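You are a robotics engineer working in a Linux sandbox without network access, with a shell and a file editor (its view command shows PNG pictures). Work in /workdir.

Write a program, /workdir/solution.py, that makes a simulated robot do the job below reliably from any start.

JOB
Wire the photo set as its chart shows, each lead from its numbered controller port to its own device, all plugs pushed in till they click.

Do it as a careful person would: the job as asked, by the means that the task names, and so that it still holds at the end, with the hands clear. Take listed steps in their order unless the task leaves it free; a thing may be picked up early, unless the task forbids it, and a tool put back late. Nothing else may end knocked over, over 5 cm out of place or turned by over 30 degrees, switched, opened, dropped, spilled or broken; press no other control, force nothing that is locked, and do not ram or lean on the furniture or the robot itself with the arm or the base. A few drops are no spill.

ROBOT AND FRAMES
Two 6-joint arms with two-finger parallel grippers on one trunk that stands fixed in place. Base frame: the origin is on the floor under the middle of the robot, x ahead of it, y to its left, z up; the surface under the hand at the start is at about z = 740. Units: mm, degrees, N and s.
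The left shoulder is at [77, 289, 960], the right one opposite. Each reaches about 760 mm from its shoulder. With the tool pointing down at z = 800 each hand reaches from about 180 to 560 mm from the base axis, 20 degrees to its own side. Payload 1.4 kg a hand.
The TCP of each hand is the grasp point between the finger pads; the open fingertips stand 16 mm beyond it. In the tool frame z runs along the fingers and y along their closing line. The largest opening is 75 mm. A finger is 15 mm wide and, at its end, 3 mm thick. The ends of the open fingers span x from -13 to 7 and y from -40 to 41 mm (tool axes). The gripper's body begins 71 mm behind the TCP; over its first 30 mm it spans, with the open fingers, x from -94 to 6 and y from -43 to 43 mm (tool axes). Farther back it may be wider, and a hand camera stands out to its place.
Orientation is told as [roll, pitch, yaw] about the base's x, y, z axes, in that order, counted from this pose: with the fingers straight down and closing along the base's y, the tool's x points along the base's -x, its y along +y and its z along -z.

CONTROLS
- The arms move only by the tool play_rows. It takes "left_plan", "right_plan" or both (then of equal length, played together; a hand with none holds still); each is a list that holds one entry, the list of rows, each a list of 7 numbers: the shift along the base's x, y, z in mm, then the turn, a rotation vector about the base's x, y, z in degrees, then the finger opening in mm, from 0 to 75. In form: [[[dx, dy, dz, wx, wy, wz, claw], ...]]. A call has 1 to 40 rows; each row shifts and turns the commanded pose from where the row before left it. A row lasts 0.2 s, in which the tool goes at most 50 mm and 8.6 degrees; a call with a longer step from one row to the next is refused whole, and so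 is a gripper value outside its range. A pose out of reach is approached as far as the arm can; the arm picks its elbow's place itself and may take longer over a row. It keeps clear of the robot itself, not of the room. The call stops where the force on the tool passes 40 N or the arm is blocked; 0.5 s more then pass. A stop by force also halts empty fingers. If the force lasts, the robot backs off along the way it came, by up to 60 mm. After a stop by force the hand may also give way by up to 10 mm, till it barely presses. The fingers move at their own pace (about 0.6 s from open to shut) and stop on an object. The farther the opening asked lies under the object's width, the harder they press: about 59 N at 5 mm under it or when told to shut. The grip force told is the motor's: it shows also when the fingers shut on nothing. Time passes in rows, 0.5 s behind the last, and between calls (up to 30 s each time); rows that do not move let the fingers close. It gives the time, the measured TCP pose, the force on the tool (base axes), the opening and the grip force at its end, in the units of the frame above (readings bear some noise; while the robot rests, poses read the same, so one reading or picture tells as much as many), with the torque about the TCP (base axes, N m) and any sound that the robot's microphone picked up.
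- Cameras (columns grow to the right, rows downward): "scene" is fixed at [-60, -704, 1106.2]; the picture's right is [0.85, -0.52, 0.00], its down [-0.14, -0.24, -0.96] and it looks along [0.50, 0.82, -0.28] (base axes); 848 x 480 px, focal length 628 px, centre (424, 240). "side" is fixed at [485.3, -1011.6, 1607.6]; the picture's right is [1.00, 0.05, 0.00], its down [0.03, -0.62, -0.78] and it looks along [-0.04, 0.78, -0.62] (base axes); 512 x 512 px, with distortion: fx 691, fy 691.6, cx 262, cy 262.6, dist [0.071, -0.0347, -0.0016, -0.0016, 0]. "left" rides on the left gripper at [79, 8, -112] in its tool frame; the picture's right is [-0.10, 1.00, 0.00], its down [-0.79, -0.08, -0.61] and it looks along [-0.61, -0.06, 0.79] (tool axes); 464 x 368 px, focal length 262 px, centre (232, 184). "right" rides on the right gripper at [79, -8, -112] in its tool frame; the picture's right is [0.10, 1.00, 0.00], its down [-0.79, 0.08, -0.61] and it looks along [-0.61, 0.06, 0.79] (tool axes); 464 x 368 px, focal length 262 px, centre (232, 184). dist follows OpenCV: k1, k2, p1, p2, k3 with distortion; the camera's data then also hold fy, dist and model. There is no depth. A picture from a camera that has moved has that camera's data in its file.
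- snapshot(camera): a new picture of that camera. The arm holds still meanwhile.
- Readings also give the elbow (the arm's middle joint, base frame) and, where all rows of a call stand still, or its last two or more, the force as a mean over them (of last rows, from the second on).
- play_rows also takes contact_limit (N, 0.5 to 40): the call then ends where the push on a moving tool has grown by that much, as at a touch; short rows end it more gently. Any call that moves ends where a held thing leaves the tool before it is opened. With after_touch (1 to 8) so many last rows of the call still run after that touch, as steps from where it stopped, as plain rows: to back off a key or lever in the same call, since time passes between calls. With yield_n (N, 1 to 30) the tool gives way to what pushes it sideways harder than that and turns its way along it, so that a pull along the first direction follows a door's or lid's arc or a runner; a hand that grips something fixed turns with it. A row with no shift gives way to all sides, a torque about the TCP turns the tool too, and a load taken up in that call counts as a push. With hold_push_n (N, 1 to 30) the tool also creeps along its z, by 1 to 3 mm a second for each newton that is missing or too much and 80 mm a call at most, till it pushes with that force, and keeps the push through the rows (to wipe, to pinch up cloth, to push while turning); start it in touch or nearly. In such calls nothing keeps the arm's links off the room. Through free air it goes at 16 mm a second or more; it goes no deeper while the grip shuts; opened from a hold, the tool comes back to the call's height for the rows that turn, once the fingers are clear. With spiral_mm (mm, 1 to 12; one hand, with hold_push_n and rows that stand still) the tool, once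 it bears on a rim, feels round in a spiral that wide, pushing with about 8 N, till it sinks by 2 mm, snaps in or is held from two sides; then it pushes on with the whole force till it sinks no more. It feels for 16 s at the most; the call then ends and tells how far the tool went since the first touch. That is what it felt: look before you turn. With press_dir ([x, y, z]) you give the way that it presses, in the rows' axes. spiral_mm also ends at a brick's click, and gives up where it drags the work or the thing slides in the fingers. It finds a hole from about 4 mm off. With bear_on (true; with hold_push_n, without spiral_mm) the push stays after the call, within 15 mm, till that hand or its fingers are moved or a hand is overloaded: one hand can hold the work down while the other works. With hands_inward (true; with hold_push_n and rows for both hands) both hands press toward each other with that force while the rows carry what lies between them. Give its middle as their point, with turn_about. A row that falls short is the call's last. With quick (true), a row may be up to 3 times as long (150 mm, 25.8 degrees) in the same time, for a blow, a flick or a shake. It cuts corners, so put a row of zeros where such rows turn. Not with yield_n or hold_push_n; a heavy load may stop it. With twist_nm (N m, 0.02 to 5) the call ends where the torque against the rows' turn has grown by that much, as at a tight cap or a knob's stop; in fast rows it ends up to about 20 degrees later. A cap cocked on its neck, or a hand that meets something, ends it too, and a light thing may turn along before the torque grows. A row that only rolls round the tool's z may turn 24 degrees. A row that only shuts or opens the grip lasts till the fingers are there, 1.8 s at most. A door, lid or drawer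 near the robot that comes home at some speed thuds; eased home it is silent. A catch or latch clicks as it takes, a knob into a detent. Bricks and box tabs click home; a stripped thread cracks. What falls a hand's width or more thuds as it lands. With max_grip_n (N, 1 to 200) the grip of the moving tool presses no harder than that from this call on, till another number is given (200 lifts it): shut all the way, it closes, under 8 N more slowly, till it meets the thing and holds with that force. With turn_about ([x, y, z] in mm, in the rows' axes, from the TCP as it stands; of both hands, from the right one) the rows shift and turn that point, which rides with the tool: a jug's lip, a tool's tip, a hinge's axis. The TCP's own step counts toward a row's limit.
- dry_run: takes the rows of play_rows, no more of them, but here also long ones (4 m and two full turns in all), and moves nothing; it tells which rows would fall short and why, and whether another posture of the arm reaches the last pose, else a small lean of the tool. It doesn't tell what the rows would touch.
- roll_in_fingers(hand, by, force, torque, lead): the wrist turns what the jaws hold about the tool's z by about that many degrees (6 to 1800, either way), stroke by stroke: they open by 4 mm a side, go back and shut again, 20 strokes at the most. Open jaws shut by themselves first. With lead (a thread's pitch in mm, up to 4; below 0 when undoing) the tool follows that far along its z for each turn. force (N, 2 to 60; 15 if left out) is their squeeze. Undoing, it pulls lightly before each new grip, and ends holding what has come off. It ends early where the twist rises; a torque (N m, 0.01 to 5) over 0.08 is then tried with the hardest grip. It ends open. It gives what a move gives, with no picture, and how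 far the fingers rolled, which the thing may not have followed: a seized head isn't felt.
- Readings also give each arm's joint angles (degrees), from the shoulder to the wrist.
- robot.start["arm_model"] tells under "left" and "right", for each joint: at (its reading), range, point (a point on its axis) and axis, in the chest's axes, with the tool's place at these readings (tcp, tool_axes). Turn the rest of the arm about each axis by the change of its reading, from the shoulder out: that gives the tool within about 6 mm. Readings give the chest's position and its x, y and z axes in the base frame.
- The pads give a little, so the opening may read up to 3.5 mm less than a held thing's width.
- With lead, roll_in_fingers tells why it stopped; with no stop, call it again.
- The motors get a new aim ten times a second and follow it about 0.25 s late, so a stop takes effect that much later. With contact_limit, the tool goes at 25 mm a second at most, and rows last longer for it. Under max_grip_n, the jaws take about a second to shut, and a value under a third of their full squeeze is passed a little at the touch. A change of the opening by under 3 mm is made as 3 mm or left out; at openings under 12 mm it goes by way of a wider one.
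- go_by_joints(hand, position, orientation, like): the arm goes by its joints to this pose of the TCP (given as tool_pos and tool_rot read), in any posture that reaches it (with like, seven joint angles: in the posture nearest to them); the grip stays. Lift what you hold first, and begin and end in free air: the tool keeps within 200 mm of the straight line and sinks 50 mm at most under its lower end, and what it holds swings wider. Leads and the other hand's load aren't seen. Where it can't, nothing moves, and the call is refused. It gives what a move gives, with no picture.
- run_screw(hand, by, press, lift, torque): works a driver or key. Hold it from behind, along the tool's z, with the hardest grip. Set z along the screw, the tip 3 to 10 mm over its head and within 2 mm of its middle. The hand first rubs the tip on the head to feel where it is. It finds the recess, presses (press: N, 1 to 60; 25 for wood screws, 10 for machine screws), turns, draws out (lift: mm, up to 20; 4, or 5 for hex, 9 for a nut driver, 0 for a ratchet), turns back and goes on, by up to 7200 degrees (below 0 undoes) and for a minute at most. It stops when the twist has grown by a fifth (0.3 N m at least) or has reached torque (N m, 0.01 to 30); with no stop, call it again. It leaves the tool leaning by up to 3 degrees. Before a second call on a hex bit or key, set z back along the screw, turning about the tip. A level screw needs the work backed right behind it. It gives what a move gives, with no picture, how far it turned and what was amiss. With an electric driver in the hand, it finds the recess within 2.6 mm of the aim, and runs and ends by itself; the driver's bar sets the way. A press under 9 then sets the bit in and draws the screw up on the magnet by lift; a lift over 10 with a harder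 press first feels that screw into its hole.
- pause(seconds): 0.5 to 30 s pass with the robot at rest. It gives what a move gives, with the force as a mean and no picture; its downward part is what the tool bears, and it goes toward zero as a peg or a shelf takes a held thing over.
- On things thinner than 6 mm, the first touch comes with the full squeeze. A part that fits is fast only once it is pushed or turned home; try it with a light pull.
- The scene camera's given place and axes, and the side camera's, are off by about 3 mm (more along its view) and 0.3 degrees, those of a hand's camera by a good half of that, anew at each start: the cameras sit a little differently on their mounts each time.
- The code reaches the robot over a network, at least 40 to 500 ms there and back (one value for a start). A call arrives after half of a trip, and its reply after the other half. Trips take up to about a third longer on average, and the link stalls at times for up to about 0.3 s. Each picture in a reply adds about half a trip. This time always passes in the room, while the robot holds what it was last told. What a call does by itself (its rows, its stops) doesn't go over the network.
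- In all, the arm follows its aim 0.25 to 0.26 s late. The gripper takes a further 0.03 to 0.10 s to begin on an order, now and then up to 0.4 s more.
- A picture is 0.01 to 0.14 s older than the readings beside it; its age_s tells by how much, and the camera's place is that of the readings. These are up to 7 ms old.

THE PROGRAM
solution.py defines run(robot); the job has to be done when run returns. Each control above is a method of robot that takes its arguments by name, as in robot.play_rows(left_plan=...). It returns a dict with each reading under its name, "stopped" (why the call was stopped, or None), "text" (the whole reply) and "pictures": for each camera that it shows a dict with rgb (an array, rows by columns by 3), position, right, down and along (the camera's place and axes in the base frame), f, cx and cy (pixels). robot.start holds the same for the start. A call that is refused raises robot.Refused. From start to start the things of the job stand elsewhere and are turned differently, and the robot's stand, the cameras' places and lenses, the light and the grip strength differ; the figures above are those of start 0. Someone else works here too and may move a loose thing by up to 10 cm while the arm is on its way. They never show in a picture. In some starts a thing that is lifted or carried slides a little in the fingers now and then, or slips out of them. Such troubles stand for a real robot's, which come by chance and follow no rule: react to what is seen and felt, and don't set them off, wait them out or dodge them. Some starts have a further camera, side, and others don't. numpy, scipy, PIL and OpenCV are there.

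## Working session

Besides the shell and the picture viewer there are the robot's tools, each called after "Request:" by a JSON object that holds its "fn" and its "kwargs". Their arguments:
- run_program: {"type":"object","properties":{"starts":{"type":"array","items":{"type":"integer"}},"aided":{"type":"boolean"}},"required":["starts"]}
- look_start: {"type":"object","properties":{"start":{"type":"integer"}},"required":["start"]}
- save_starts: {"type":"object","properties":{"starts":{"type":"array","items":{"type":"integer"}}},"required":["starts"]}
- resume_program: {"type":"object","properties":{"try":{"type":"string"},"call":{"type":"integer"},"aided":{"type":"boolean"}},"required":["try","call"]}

Start 0 reads:
t: 0.0
left_tool_pos: [309.5, 117.4, 978.0]
left_tool_rot: [-0.7, 0.1, -1.1]
left_contact_force: [0.4, 0.5, -0.1]
left_moment: [-0.02, -0.01, -0.01]
left_finger_gap: 75.0
left_grip_force: 0.0
left_joint angles: [31.7, 15.9, 0.0, 86.8, 77.0, 89.3, 30.6]
left_elbow: [139.0, 251.1, 1213.9]
right_tool_pos: [303.9, -134.0, 976.9]
right_tool_rot: [0.7, 0.2, 0.8]
right_contact_force: [-0.1, -0.1, -0.2]
right_moment: [-0.01, -0.01, -0.03]
right_finger_gap: 75.0
right_grip_force: 0.1
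right_joint angles: [29.7, 13.1, 0.0, 90.6, 76.1, 89.3, 28.9]
right_elbow: [128.9, -260.0, 1217.1]
chest position: [0.1, 0.0, 960.1]
chest axes: [[1.0, -0.0004, 0.0], [0.0004, 1.0, 0.0], [0.0, 0.0, 1.0]]
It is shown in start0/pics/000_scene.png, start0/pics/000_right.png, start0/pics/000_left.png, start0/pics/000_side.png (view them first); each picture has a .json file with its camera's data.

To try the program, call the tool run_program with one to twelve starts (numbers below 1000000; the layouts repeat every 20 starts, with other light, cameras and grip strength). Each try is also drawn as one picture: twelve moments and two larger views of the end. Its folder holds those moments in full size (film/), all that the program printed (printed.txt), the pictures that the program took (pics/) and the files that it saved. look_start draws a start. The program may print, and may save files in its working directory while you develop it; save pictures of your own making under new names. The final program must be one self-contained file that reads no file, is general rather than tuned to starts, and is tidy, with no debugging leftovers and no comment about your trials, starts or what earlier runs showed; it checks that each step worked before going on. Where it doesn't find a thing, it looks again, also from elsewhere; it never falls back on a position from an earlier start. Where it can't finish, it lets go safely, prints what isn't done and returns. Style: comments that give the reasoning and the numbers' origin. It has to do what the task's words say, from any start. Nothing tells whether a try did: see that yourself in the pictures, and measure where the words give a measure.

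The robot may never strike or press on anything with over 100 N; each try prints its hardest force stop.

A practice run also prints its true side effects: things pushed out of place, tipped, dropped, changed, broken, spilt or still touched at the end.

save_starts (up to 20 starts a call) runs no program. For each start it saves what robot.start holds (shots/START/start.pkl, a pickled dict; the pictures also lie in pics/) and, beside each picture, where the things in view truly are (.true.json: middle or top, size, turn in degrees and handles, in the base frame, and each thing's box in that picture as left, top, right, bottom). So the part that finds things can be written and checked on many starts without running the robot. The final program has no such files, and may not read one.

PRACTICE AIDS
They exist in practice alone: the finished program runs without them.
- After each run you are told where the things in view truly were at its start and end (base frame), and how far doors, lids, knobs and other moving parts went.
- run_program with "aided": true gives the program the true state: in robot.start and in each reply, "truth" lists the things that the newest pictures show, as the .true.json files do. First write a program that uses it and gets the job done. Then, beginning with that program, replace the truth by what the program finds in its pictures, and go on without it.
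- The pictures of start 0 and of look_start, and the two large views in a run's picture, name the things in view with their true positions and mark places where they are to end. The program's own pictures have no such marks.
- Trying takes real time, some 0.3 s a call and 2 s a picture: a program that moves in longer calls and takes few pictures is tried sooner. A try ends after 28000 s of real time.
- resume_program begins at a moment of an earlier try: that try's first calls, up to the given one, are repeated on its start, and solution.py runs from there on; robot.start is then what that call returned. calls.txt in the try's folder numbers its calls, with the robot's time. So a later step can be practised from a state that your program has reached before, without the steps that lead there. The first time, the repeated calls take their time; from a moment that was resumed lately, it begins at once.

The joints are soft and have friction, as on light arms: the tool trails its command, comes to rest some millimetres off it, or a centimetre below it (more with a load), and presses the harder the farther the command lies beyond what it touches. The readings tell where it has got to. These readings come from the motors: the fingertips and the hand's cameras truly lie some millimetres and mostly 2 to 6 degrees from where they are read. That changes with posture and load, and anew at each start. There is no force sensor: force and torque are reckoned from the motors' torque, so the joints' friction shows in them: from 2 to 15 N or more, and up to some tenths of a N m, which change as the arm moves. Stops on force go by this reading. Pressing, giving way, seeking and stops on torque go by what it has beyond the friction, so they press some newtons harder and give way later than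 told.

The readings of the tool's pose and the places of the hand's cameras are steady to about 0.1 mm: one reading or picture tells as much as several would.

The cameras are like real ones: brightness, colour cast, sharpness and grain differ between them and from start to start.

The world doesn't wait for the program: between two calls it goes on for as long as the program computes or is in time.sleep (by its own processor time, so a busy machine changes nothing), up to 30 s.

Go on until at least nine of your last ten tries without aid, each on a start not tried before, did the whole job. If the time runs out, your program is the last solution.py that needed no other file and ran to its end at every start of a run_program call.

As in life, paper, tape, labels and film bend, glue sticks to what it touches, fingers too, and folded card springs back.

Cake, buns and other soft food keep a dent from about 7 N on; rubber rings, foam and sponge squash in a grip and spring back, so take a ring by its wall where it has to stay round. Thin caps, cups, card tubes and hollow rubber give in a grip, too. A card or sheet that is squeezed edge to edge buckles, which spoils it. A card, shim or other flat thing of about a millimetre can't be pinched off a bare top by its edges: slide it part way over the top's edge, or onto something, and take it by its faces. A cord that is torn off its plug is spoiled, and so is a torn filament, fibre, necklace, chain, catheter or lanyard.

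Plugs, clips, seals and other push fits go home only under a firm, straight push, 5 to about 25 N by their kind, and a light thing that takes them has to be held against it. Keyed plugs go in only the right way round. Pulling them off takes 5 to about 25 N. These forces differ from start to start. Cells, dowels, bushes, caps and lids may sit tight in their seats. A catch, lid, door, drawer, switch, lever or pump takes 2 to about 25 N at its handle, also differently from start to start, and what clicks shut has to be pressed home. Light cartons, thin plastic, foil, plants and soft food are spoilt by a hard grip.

```bash
cd /workdir; ls -laR . | head -50; cat start0/pics/*.json; nproc; free -g; python3 -c "import numpy, scipy, cv2, PIL; print(numpy.__version__, scipy.__version__, cv2.__version__, PIL.__version__)"; pip list 2>/dev/null
```

```text
.:
total 16
drwxr-xr-x  4 agent agent 4096 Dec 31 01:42 .
drwxr-xr-x 22 root  root  4096 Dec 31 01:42 ..
drwxr-xr-x  2 agent agent 4096 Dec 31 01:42 pics
drwxr-xr-x  3 agent agent 4096 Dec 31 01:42 start0

./pics:
total 8
drwxr-xr-x 2 agent agent 4096 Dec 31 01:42 .
drwxr-xr-x 4 agent agent 4096 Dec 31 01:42 ..

./start0:
total 12
drwxr-xr-x 3 agent agent 4096 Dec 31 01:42 .
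drwxr-xr-x 4 agent agent 4096 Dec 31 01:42 ..
drwxr-xr-x 2 agent agent 4096 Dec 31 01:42 pics

./start0/pics:
total 1552
drwxr-xr-x 2 agent agent   4096 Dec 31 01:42 .
drwxr-xr-x 3 agent agent   4096 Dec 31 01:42 ..
-rw-r--r-- 1 agent agent    197 Jan  1  1970 000_left.json
-rw-r--r-- 1 agent agent 267754 Jan  1  1970 000_left.png
-rw-r--r-- 1 agent agent    195 Jan  1  1970 000_right.json
-rw-r--r-- 1 agent agent 241792 Jan  1  1970 000_right.png
-rw-r--r-- 1 agent agent    197 Jan  1  1970 000_scene.json
-rw-r--r-- 1 agent agent 674176 Jan  1  1970 000_scene.png
-rw-r--r-- 1 agent agent    274 Jan  1  1970 000_side.json
-rw-r--r-- 1 agent agent 371614 Jan  1  1970 000_side.png
{"position": [231.3, 127.2, 1089.5], "right": [0.1172, 0.993, -0.0124], "down": [0.7863, -0.0851, 0.6121], "along": [0.6068, -0.0815, -0.7907], "f": 261.6, "cx": 232.0, "cy": 184.0, "age_s": 0.109}{"position": [224.0, -144.0, 1090.5], "right": [-0.1103, 0.9938, 0.013], "down": [0.788, 0.0795, 0.6105], "along": [0.6056, 0.0776, -0.7919], "f": 261.6, "cx": 232.0, "cy": 184.0, "age_s": 0.117}{"position": [-60.0, -704.0, 1106.2], "right": [0.8543, -0.5198, 0.0], "down": [-0.1449, -0.2382, -0.9603], "along": [0.4992, 0.8204, -0.2788], "f": 628.2, "cx": 424.0, "cy": 240.0, "age_s": 0.103}{"position": [485.3, -1011.6, 1607.6], "right": [0.999, 0.0451, 0.0], "down": [0.028, -0.6207, -0.7836], "along": [-0.0353, 0.7828, -0.6213], "f": 691.0, "cx": 262.0, "cy": 262.6, "fy": 691.6, "dist": [0.071, -0.0347, -0.0016, -0.0016, 0], "model": "radial", "age_s": 0.113}2
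               total        used        free      shared  buff/cache   available
Mem:               3           0           3           0           0           3
Swap:              0           0           0
2.3.5 1.16.1 4.12.0 12.3.0
```

View /workdir/start0/pics/000_scene.png

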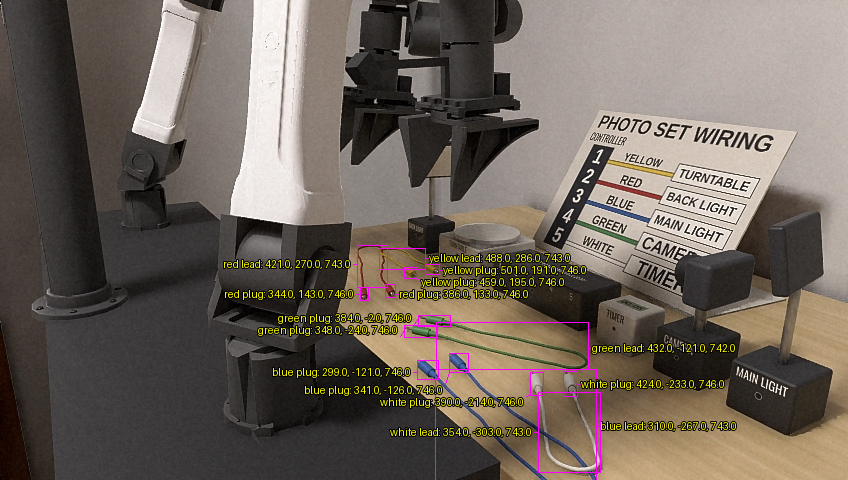

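View /workdir/start0/pics/000_right.png

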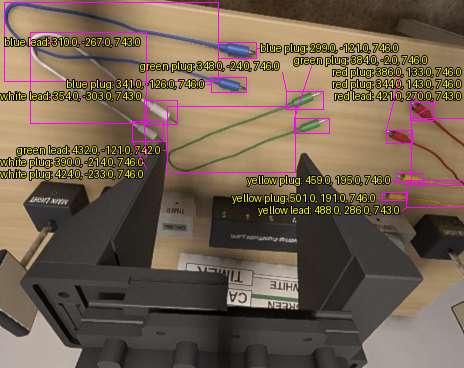

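View /workdir/start0/pics/000_left.png

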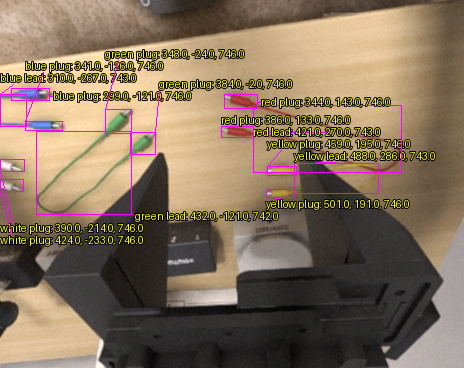

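View /workdir/start0/pics/000_side.png

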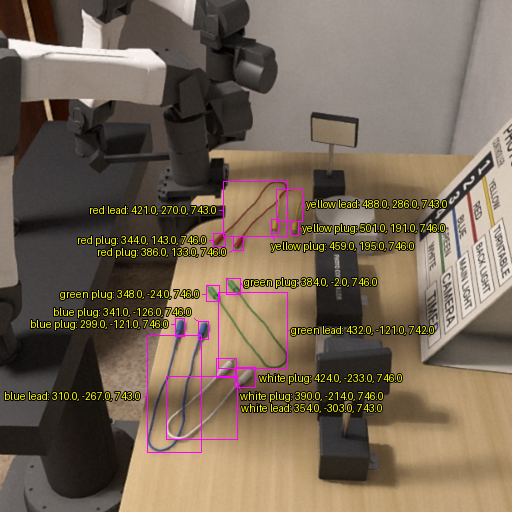

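Request:
{"fn": "save_starts", "kwargs": {"starts": [0,1,2,3,4,5,6,7,8,9,10,11,12,13,14,15,16,17,18,19]}}

```text
shots/0: start.pkl, pics/000_scene.true.json, pics/000_right.true.json, pics/000_left.true.json, pics/000_side.true.json
shots/1: start.pkl, pics/000_scene.true.json, pics/000_right.true.json, pics/000_left.true.json, pics/000_side.true.json
shots/2: start.pkl, pics/000_scene.true.json, pics/000_right.true.json, pics/000_left.true.json, pics/000_side.true.json
shots/3: start.pkl, pics/000_scene.true.json, pics/000_right.true.json, pics/000_left.true.json, pics/000_side.true.json
shots/4: start.pkl, pics/000_scene.true.json, pics/000_right.true.json, pics/000_left.true.json, pics/000_side.true.json
shots/5: start.pkl, pics/000_scene.true.json, pics/000_right.true.json, pics/000_left.true.json, pics/000_side.true.json
shots/6: start.pkl, pics/000_scene.true.json, pics/000_right.true.json, pics/000_left.true.json, pics/000_side.true.json
shots/7: start.pkl, pics/000_scene.true.json, pics/000_right.true.json, pics/000_left.true.json, pics/000_side.true.json
shots/8: start.pkl, pics/000_scene.true.json, pics/000_right.true.json, pics/000_left.true.json, pics/000_side.true.json
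shots/9: start.pkl, pics/000_scene.true.json, pics/000_right.true.json, pics/000_left.true.json, pics/000_side.true.json
shots/10: start.pkl, pics/000_scene.true.json, pics/000_right.true.json, pics/000_left.true.json, pics/000_side.true.json
shots/11: start.pkl, pics/000_scene.true.json, pics/000_right.true.json, pics/000_left.true.json, pics/000_side.true.json
shots/12: start.pkl, pics/000_scene.true.json, pics/000_right.true.json, pics/000_left.true.json, pics/000_side.true.json
shots/13: start.pkl, pics/000_scene.true.json, pics/000_right.true.json, pics/000_left.true.json, pics/000_side.true.json
shots/14: start.pkl, pics/000_scene.true.json, pics/000_right.true.json, pics/000_left.true.json, pics/000_side.true.json
shots/15: start.pkl, pics/000_scene.true.json, pics/000_right.true.json, pics/000_left.true.json, pics/000_side.true.json
shots/16: start.pkl, pics/000_scene.true.json, pics/000_right.true.json, pics/000_left.true.json, pics/000_side.true.json
shots/17: start.pkl, pics/000_scene.true.json, pics/000_right.true.json, pics/000_left.true.json, pics/000_side.true.json
shots/18: start.pkl, pics/000_scene.true.json, pics/000_right.true.json, pics/000_left.true.json, pics/000_side.true.json
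shots/19: start.pkl, pics/000_scene.true.json, pics/000_right.true.json, pics/000_left.true.json, pics/000_side.true.json
```

```bash
cd /workdir; ls shots/0 shots/0/pics; for f in shots/0/pics/*.true.json; do echo $f; cat $f; echo; done; python3 -c "
import pickle
s=pickle.load(open('shots/0/start.pkl','rb'))
for k,v in s.items():
    if k=='pictures':
        for c,p in v.items(): print(c,{a:(b.shape if a=='rgb' else b) for a,b in p.items()})
    else: print(k,repr(v))
"
```

```text
shots/0:
pics
start.pkl

shots/0/pics:
000_left.json
000_left.png
000_left.true.json
000_right.json
000_right.png
000_right.true.json
000_scene.json
000_scene.png
000_scene.true.json
000_side.json
000_side.png
000_side.true.json
shots/0/pics/000_left.true.json
{"time_s": 0.0, "things": [{"name": "yellow lead", "centre": [488.0, 286.0, 743.0], "corners": [[503.0, 212.0, 746.0], [508.0, 341.0, 742.0], [477.0, 342.0, 743.0], [461.0, 215.0, 746.0]], "top_z": 746.0, "box": [294, 163, 378, 193]}, {"name": "yellow plug", "centre": [459.0, 195.0, 746.0], "size": [12.0, 11.0, 46.0], "yaw": 174.0, "tilt": 90, "foot_top_z": [740.0, 751.0], "box": [267, 166, 296, 175]}, {"name": "yellow plug", "centre": [501.0, 191.0, 746.0], "size": [12.0, 11.0, 46.0], "yaw": 176.0, "tilt": 90, "foot_top_z": [740.0, 751.0], "box": [266, 189, 294, 197]}, {"name": "red lead", "centre": [421.0, 270.0, 743.0], "corners": [[391.0, 153.0, 746.0], [478.0, 360.0, 747.0], [448.0, 374.0, 744.0], [352.0, 162.0, 746.0]], "top_z": 747.0, "box": [253, 105, 401, 172]}, {"name": "red plug", "centre": [344.0, 143.0, 746.0], "size": [12.0, 11.0, 46.0], "yaw": 156.0, "tilt": 90, "foot_top_z": [740.0, 751.0], "box": [224, 94, 257, 108]}, {"name": "red plug", "centre": [386.0, 133.0, 746.0], "size": [12.0, 11.0, 46.0], "yaw": 164.0, "tilt":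 90, "foot_top_z": [740.0, 751.0], "box": [221, 126, 253, 137]}, {"name": "blue lead", "centre": [310.0, -267.0, 743.0], "corners": [[322.0, -372.0, 742.0], [338.0, -147.0, 746.0], [298.0, -142.0, 746.0], [290.0, -373.0, 742.0]], "top_z": 746.0, "box": [0, 94, 26, 126]}, {"name": "blue plug", "centre": [299.0, -121.0, 746.0], "size": [12.0, 11.0, 46.0], "yaw": -3.0, "tilt": 90, "foot_top_z": [740.0, 751.0], "box": [11, 88, 49, 100]}, {"name": "blue plug", "centre": [341.0, -126.0, 746.0], "size": [12.0, 11.0, 46.0], "yaw": -9.0, "tilt": 90, "foot_top_z": [740.0, 751.0], "box": [25, 121, 62, 130]}, {"name": "green lead", "centre": [432.0, -121.0, 742.0], "corners": [[462.0, -206.0, 742.0], [490.0, -189.0, 742.0], [396.0, -22.0, 746.0], [360.0, -44.0, 746.0]], "top_z": 746.0, "box": [36, 131, 131, 214]}, {"name": "green plug", "centre": [348.0, -24.0, 746.0], "size": [12.0, 11.0, 50.0], "yaw": 32.0, "tilt": 90, "foot_top_z": [740.0, 751.0], "box": [105, 109, 131, 133]}, {"name": "green plug", "centre": [384.0, -2.0, 746.0], "size": [12.0, 11.0, 50.0], "yaw": 32.0, "tilt": 90, "foot_top_z": [740.0, 751.0], "box": [130, 132, 155, 154]}, {"name": "white lead", "centre": [354.0, -303.0, 743.0], "corners": [[334.0, -360.0, 746.0], [411.0, -252.0, 746.0], [378.0, -233.0, 746.0], [310.0, -338.0, 744.0]], "top_z": 746.0}, {"name": "white plug", "centre": [390.0, -214.0, 746.0], "size": [12.0, 11.0, 50.0], "yaw": -32.0, "tilt": 90, "foot_top_z": [740.0, 751.0], "box": [0, 159, 24, 171]}, {"name": "white plug", "centre": [424.0, -233.0, 746.0], "size": [12.0, 11.0, 50.0], "yaw": -33.0, "tilt": 90, "foot_top_z": [740.0, 751.0], "box": [0, 179, 23, 191]}]}
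shots/0/pics/000_right.true.json
{"time_s": 0.0, "things": [{"name": "yellow lead", "centre": [488.0, 286.0, 743.0], "corners": [[503.0, 212.0, 746.0], [508.0, 341.0, 742.0], [477.0, 342.0, 743.0], [461.0, 215.0, 746.0]], "top_z": 746.0, "box": [406, 180, 464, 207]}, {"name": "yellow plug", "centre": [459.0, 195.0, 746.0], "size": [12.0, 11.0, 46.0], "yaw": 174.0, "tilt": 90, "foot_top_z": [740.0, 751.0], "box": [397, 173, 422, 183]}, {"name": "yellow plug", "centre": [501.0, 191.0, 746.0], "size": [12.0, 11.0, 46.0], "yaw": 176.0, "tilt": 90, "foot_top_z": [740.0, 751.0], "box": [382, 192, 407, 200]}, {"name": "red lead", "centre": [421.0, 270.0, 743.0], "corners": [[391.0, 153.0, 746.0], [478.0, 360.0, 747.0], [448.0, 374.0, 744.0], [352.0, 162.0, 746.0]], "top_z": 747.0, "box": [411, 118, 464, 185]}, {"name": "red plug", "centre": [344.0, 143.0, 746.0], "size": [12.0, 11.0, 46.0], "yaw": 156.0, "tilt": 90, "foot_top_z": [740.0, 751.0], "box": [410, 102, 433, 120]}, {"name": "red plug", "centre": [386.0, 133.0, 746.0], "size": [12.0, 11.0, 46.0], "yaw": 164.0, "tilt": 90, "foot_top_z": [740.0, 751.0], "box": [386, 130, 412, 143]}, {"name": "blue lead", "centre": [310.0, -267.0, 743.0], "corners": [[322.0, -372.0, 742.0], [338.0, -147.0, 746.0], [298.0, -142.0, 746.0], [290.0, -373.0, 742.0]], "top_z": 746.0, "box": [4, 2, 218, 81]}, {"name": "blue plug", "centre": [299.0, -121.0, 746.0], "size": [12.0, 11.0, 46.0], "yaw": -3.0, "tilt": 90, "foot_top_z": [740.0, 751.0], "box": [218, 42, 256, 58]}, {"name": "blue plug", "centre": [341.0, -126.0, 746.0], "size": [12.0, 11.0, 46.0], "yaw": -9.0, "tilt": 90, "foot_top_z": [740.0, 751.0], "box": [211, 77, 246, 92]}, {"name": "green lead", "centre": [432.0, -121.0, 742.0], "corners": [[462.0, -206.0, 742.0], [490.0, -189.0, 742.0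], [396.0, -22.0, 746.0], [360.0, -44.0, 746.0]], "top_z": 746.0, "box": [167, 106, 295, 172]}, {"name": "green plug", "centre": [348.0, -24.0, 746.0], "size": [12.0, 11.0, 50.0], "yaw": 32.0, "tilt": 90, "foot_top_z": [740.0, 751.0], "box": [286, 91, 323, 109]}, {"name": "green plug", "centre": [384.0, -2.0, 746.0], "size": [12.0, 11.0, 50.0], "yaw": 32.0, "tilt": 90, "foot_top_z": [740.0, 751.0], "box": [294, 118, 329, 133]}, {"name": "white lead", "centre": [354.0, -303.0, 743.0], "corners": [[334.0, -360.0, 746.0], [411.0, -252.0, 746.0], [378.0, -233.0, 746.0], [310.0, -338.0, 744.0]], "top_z": 746.0, "box": [30, 32, 146, 123]}, {"name": "white plug", "centre": [390.0, -214.0, 746.0], "size": [12.0, 11.0, 50.0], "yaw": -32.0, "tilt": 90, "foot_top_z": [740.0, 751.0], "box": [144, 100, 177, 124]}, {"name": "white plug", "centre": [424.0, -233.0, 746.0], "size": [12.0, 11.0, 50.0], "yaw": -33.0, "tilt": 90, "foot_top_z": [740.0, 751.0], "box": [132, 121, 163, 141]}]}
shots/0/pics/000_scene.true.json
{"time_s": 0.0, "things": [{"name": "yellow lead", "centre": [488.0, 286.0, 743.0], "corners": [[503.0, 212.0, 746.0], [508.0, 341.0, 742.0], [477.0, 342.0, 743.0], [461.0, 215.0, 746.0]], "top_z": 746.0, "box": [379, 248, 425, 269]}, {"name": "yellow plug", "centre": [459.0, 195.0, 746.0], "size": [12.0, 11.0, 46.0], "yaw": 174.0, "tilt": 90, "foot_top_z": [740.0, 751.0], "box": [404, 267, 417, 278]}, {"name": "yellow plug", "centre": [501.0, 191.0, 746.0], "size": [12.0, 11.0, 46.0], "yaw": 176.0, "tilt": 90, "foot_top_z": [740.0, 751.0], "box": [425, 264, 439, 274]}, {"name": "red lead", "centre": [421.0, 270.0, 743.0], "corners": [[391.0, 153.0, 746.0], [478.0, 360.0, 747.0], [448.0, 374.0, 744.0], [352.0, 162.0, 746.0]], "top_z": 747.0, "box": [357, 245, 387, 287]}, {"name":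 "red plug", "centre": [344.0, 143.0, 746.0], "size": [12.0, 11.0, 46.0], "yaw": 156.0, "tilt": 90, "foot_top_z": [740.0, 751.0], "box": [360, 287, 368, 300]}, {"name": "red plug", "centre": [386.0, 133.0, 746.0], "size": [12.0, 11.0, 46.0], "yaw": 164.0, "tilt": 90, "foot_top_z": [740.0, 751.0], "box": [385, 284, 395, 297]}, {"name": "blue lead", "centre": [310.0, -267.0, 743.0], "corners": [[322.0, -372.0, 742.0], [338.0, -147.0, 746.0], [298.0, -142.0, 746.0], [290.0, -373.0, 742.0]], "top_z": 746.0, "box": [435, 369, 596, 480]}, {"name": "blue plug", "centre": [299.0, -121.0, 746.0], "size": [12.0, 11.0, 46.0], "yaw": -3.0, "tilt": 90, "foot_top_z": [740.0, 751.0], "box": [417, 360, 438, 379]}, {"name": "blue plug", "centre": [341.0, -126.0, 746.0], "size": [12.0, 11.0, 46.0], "yaw": -9.0, "tilt": 90, "foot_top_z": [740.0, 751.0], "box": [449, 353, 468, 372]}, {"name": "green lead", "centre": [432.0, -121.0, 742.0], "corners": [[462.0, -206.0, 742.0], [490.0, -189.0, 742.0], [396.0, -22.0, 746.0], [360.0, -44.0, 746.0]], "top_z": 746.0, "box": [436, 322, 588, 369]}, {"name": "green plug", "centre": [348.0, -24.0, 746.0], "size": [12.0, 11.0, 50.0], "yaw": 32.0, "tilt": 90, "foot_top_z": [740.0, 751.0], "box": [404, 325, 437, 337]}, {"name": "green plug", "centre": [384.0, -2.0, 746.0], "size": [12.0, 11.0, 50.0], "yaw": 32.0, "tilt": 90, "foot_top_z": [740.0, 751.0], "box": [418, 315, 450, 326]}, {"name": "white lead", "centre": [354.0, -303.0, 743.0], "corners": [[334.0, -360.0, 746.0], [411.0, -252.0, 746.0], [378.0, -233.0, 746.0], [310.0, -338.0, 744.0]], "top_z": 746.0, "box": [538, 392, 600, 472]}, {"name": "white plug", "centre": [390.0, -214.0, 746.0], "size": [12.0, 11.0, 50.0], "yaw": -32.0, "tilt": 90, "foot_top_z": [740.0, 751.0], "box": [530, 372, 543, 395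]}, {"name": "white plug", "centre": [424.0, -233.0, 746.0], "size": [12.0, 11.0, 50.0], "yaw": -33.0, "tilt": 90, "foot_top_z": [740.0, 751.0], "box": [563, 371, 577, 396]}]}
shots/0/pics/000_side.true.json
{"time_s": 0.0, "things": [{"name": "yellow lead", "centre": [488.0, 286.0, 743.0], "corners": [[503.0, 212.0, 746.0], [508.0, 341.0, 742.0], [477.0, 342.0, 743.0], [461.0, 215.0, 746.0]], "top_z": 746.0, "box": [276, 189, 302, 221]}, {"name": "yellow plug", "centre": [459.0, 195.0, 746.0], "size": [12.0, 11.0, 46.0], "yaw": 174.0, "tilt": 90, "foot_top_z": [740.0, 751.0], "box": [271, 219, 278, 233]}, {"name": "yellow plug", "centre": [501.0, 191.0, 746.0], "size": [12.0, 11.0, 46.0], "yaw": 176.0, "tilt": 90, "foot_top_z": [740.0, 751.0], "box": [291, 221, 298, 235]}, {"name": "red lead", "centre": [421.0, 270.0, 743.0], "corners": [[391.0, 153.0, 746.0], [478.0, 360.0, 747.0], [448.0, 374.0, 744.0], [352.0, 162.0, 746.0]], "top_z": 747.0, "box": [223, 181, 287, 236]}, {"name": "red plug", "centre": [344.0, 143.0, 746.0], "size": [12.0, 11.0, 46.0], "yaw": 156.0, "tilt": 90, "foot_top_z": [740.0, 751.0], "box": [213, 233, 225, 246]}, {"name": "red plug", "centre": [386.0, 133.0, 746.0], "size": [12.0, 11.0, 46.0], "yaw": 164.0, "tilt": 90, "foot_top_z": [740.0, 751.0], "box": [233, 236, 243, 250]}, {"name": "blue lead", "centre": [310.0, -267.0, 743.0], "corners": [[322.0, -372.0, 742.0], [338.0, -147.0, 746.0], [298.0, -142.0, 746.0], [290.0, -373.0, 742.0]], "top_z": 746.0, "box": [147, 335, 201, 452]}, {"name": "blue plug", "centre": [299.0, -121.0, 746.0], "size": [12.0, 11.0, 46.0], "yaw": -3.0, "tilt": 90, "foot_top_z": [740.0, 751.0], "box": [175, 318, 184, 336]}, {"name": "blue plug", "centre": [341.0, -126.0, 746.0], "size": [12.0, 11.0, 46.0], "yaw": -9.0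, "tilt": 90, "foot_top_z": [740.0, 751.0], "box": [198, 321, 208, 339]}, {"name": "green lead", "centre": [432.0, -121.0, 742.0], "corners": [[462.0, -206.0, 742.0], [490.0, -189.0, 742.0], [396.0, -22.0, 746.0], [360.0, -44.0, 746.0]], "top_z": 746.0, "box": [218, 292, 287, 368]}, {"name": "green plug", "centre": [348.0, -24.0, 746.0], "size": [12.0, 11.0, 50.0], "yaw": 32.0, "tilt": 90, "foot_top_z": [740.0, 751.0], "box": [206, 285, 219, 301]}, {"name": "green plug", "centre": [384.0, -2.0, 746.0], "size": [12.0, 11.0, 50.0], "yaw": 32.0, "tilt": 90, "foot_top_z": [740.0, 751.0], "box": [226, 278, 240, 294]}, {"name": "white lead", "centre": [354.0, -303.0, 743.0], "corners": [[334.0, -360.0, 746.0], [411.0, -252.0, 746.0], [378.0, -233.0, 746.0], [310.0, -338.0, 744.0]], "top_z": 746.0, "box": [166, 376, 237, 439]}, {"name": "white plug", "centre": [390.0, -214.0, 746.0], "size": [12.0, 11.0, 50.0], "yaw": -32.0, "tilt": 90, "foot_top_z": [740.0, 751.0], "box": [216, 358, 236, 377]}, {"name": "white plug", "centre": [424.0, -233.0, 746.0], "size": [12.0, 11.0, 50.0], "yaw": -33.0, "tilt": 90, "foot_top_z": [740.0, 751.0], "box": [235, 367, 255, 387]}]}
stopped None
text 't: 0.0\nleft_tool_pos: [309.5, 117.4, 978.0]\nleft_tool_rot: [-0.7, 0.1, -1.1]\nleft_contact_force: [0.4, 0.5, -0.1]\nleft_moment: [-0.02, -0.01, -0.01]\nleft_finger_gap: 75.0\nleft_grip_force: 0.0\nleft_joint angles: [31.7, 15.9, 0.0, 86.8, 77.0, 89.3, 30.6]\nleft_elbow: [139.0, 251.1, 1213.9]\nright_tool_pos: [303.9, -134.0, 976.9]\nright_tool_rot: [0.7, 0.2, 0.8]\nright_contact_force: [-0.1, -0.1, -0.2]\nright_moment: [-0.01, -0.01, -0.03]\nright_finger_gap: 75.0\nright_grip_force: 0.1\nright_joint angles: [29.7, 13.1, 0.0, 90.6, 76.1, 89.3, 28.9]\nright_elbow: [128.9, -260.0, 1217.1]\nchest position: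 [0.1, 0.0, 960.1]\nchest axes: [[1.0, -0.0004, 0.0], [0.0004, 1.0, 0.0], [0.0, 0.0, 1.0]]'
t 0.0
left_tool_pos [309.5, 117.4, 978.0]
left_tool_rot [-0.7, 0.1, -1.1]
left_contact_force [0.4, 0.5, -0.1]
left_moment [-0.02, -0.01, -0.01]
left_finger_gap 75.0
left_grip_force 0.0
left_joint angles [31.7, 15.9, 0.0, 86.8, 77.0, 89.3, 30.6]
left_elbow [139.0, 251.1, 1213.9]
right_tool_pos [303.9, -134.0, 976.9]
right_tool_rot [0.7, 0.2, 0.8]
right_contact_force [-0.1, -0.1, -0.2]
right_moment [-0.01, -0.01, -0.03]
right_finger_gap 75.0
right_grip_force 0.1
right_joint angles [29.7, 13.1, 0.0, 90.6, 76.1, 89.3, 28.9]
right_elbow [128.9, -260.0, 1217.1]
chest position [0.1, 0.0, 960.1]
chest axes [[1.0, -0.0004, 0.0], [0.0004, 1.0, 0.0], [0.0, 0.0, 1.0]]
scene {'position': array([ -60. , -704. , 1106.2]), 'right': array([ 0.8543, -0.5198,  0.    ]), 'down': array([-0.1449, -0.2382, -0.9603]), 'along': array([ 0.4992,  0.8204, -0.2788]), 'f': 628.2, 'cx': 424.0, 'cy': 240.0, 'age_s': 0.103, 'rgb': (480, 848, 3)}
right {'position': array([ 224. , -144. , 1090.5]), 'right': array([-0.1103,  0.9938,  0.013 ]), 'down': array([0.788 , 0.0795, 0.6105]), 'along': array([ 0.6056,  0.0776, -0.7919]), 'f': 261.6, 'cx': 232.0, 'cy': 184.0, 'age_s': 0.117, 'rgb': (368, 464, 3)}
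left {'position': array([ 231.3,  127.2, 1089.5]), 'right': array([ 0.1172,  0.993 , -0.0124]), 'down': array([ 0.7863, -0.0851,  0.6121]), 'along': array([ 0.6068, -0.0815, -0.7907]), 'f': 261.6, 'cx': 232.0, 'cy': 184.0, 'age_s': 0.109, 'rgb': (368, 464, 3)}
side {'position': array([  485.3, -1011.6,  1607.6]), 'right': array([0.999 , 0.0451, 0.    ]), 'down': array([ 0.028 , -0.6207, -0.7836]), 'along': array([-0.0353,  0.7828, -0.6213]), 'f': 691.0, 'cx': 262.0, 'cy': 262.6, 'fy': 691.6, 'dist': array([ 0.071 , -0.0347, -0.0016, -0.0016,  0.    ]), 'model': 'radial', 'age_s': 0.113, 'rgb': (512, 512, 3)}
arm_model {'left': {'at': [31.66, 15.92, 0.0, 86.83, 76.95, 89.31, 30.6], 'range': [[-148.0, 173.0], [-88.0, 118.0], [0.0, 0.0], [2.0, 175.0], [-88.0, 88.0], [2.0, 178.0], [-118.0, 118.0]], 'point': [[60.0, 300.0, -40.9], [77.0, 289.5, 0.0], [77.0, 289.5, 0.0], [138.6, 251.5, 253.9], [353.3, 119.1, 258.3], [387.3, 98.2, 184.6], [353.6, 118.5, 149.0]], 'axis': [[0.0, 0.0, -1.0], [0.5249, 0.8512, 0.0], [0.0, 0.0, 0.0], [0.5249, 0.8512, 0.0], [0.5249, 0.8512, 0.0], [0.8512, -0.5249, 0.0053], [0.0019, 0.0131, 0.9999]], 'slides': [False, False, False, False, False, False, False], 'tcp': [309.3, 117.6, 18.1], 'tool_axes': [[-0.9998, 0.0185, 0.0016], [0.0185, 0.9997, -0.0131], [-0.0019, -0.0131, -0.9999]]}, 'right': {'at': [29.71, 13.13, 0.0, 90.64, 76.1, 89.3, 28.88], 'range': [[-148.0, 173.0], [-88.0, 118.0], [0.0, 0.0], [2.0, 175.0], [-88.0, 88.0], [2.0, 178.0], [-118.0, 118.0]], 'point': [[60.0, -300.0, -40.9], [77.4, -290.1, 0.0], [77.4, -290.1, 0.0], [129.4, -260.4, 257.1], [348.5, -135.3, 257.1], [383.0, -115.7, 183.2], [348.5, -134.9, 147.8]], 'axis': [[0.0, 0.0, 1.0], [-0.4956, 0.8685, 0.0], [0.0, 0.0, 0.0], [-0.4956, 0.8685, 0.0], [-0.4956, 0.8685, 0.0], [-0.8685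, -0.4956, -0.0023], [-0.0041, 0.0118, -0.9999]], 'slides': [False, False, False, False, False, False, False], 'tcp': [304.0, -133.9, 17.0], 'tool_axes': [[-0.9999, -0.0146, 0.0039], [-0.0145, 0.9998, 0.0118], [-0.0041, 0.0118, -0.9999]]}}
```

View /workdir/shots/0/pics/000_scene.png

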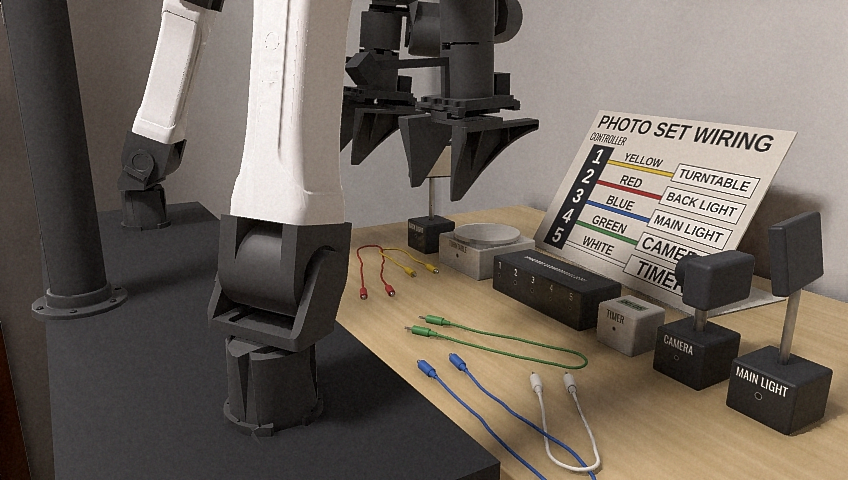

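```bash
cd /workdir; mkdir -p view; cat > mont.py <<'E'
import sys, cv2, numpy as np, os
def mont(ims, cols):
    h=max(i.shape[0] for i in ims); w=max(i.shape[1] for i in ims)
    rows=(len(ims)+cols-1)//cols
    out=np.zeros((rows*h,cols*w,3),np.uint8)
    for k,i in enumerate(ims):
        out[(k//cols)*h:(k//cols)*h+i.shape[0],(k%cols)*w:(k%cols)*w+i.shape[1]]=i
    return out
def lab(im,t):
    im=im.copy(); cv2.putText(im,str(t),(4,18),cv2.FONT_HERSHEY_SIMPLEX,0.6,(0,255,255),2); return im
E
python3 -c "
from mont import *
for g in range(0,20,6):
    ims=[lab(cv2.imread(f'shots/{s}/pics/000_scene.png'),s) for s in range(g,min(20,g+6))]
    cv2.imwrite(f'view/sc{g}.png',mont(ims,2))
ims=[lab(cv2.imread(f'shots/{s}/pics/000_side.png'),s) for s in range(12)]
cv2.imwrite(f'view/side0.png',mont(ims,4))
"
```

```text
(no output)
```

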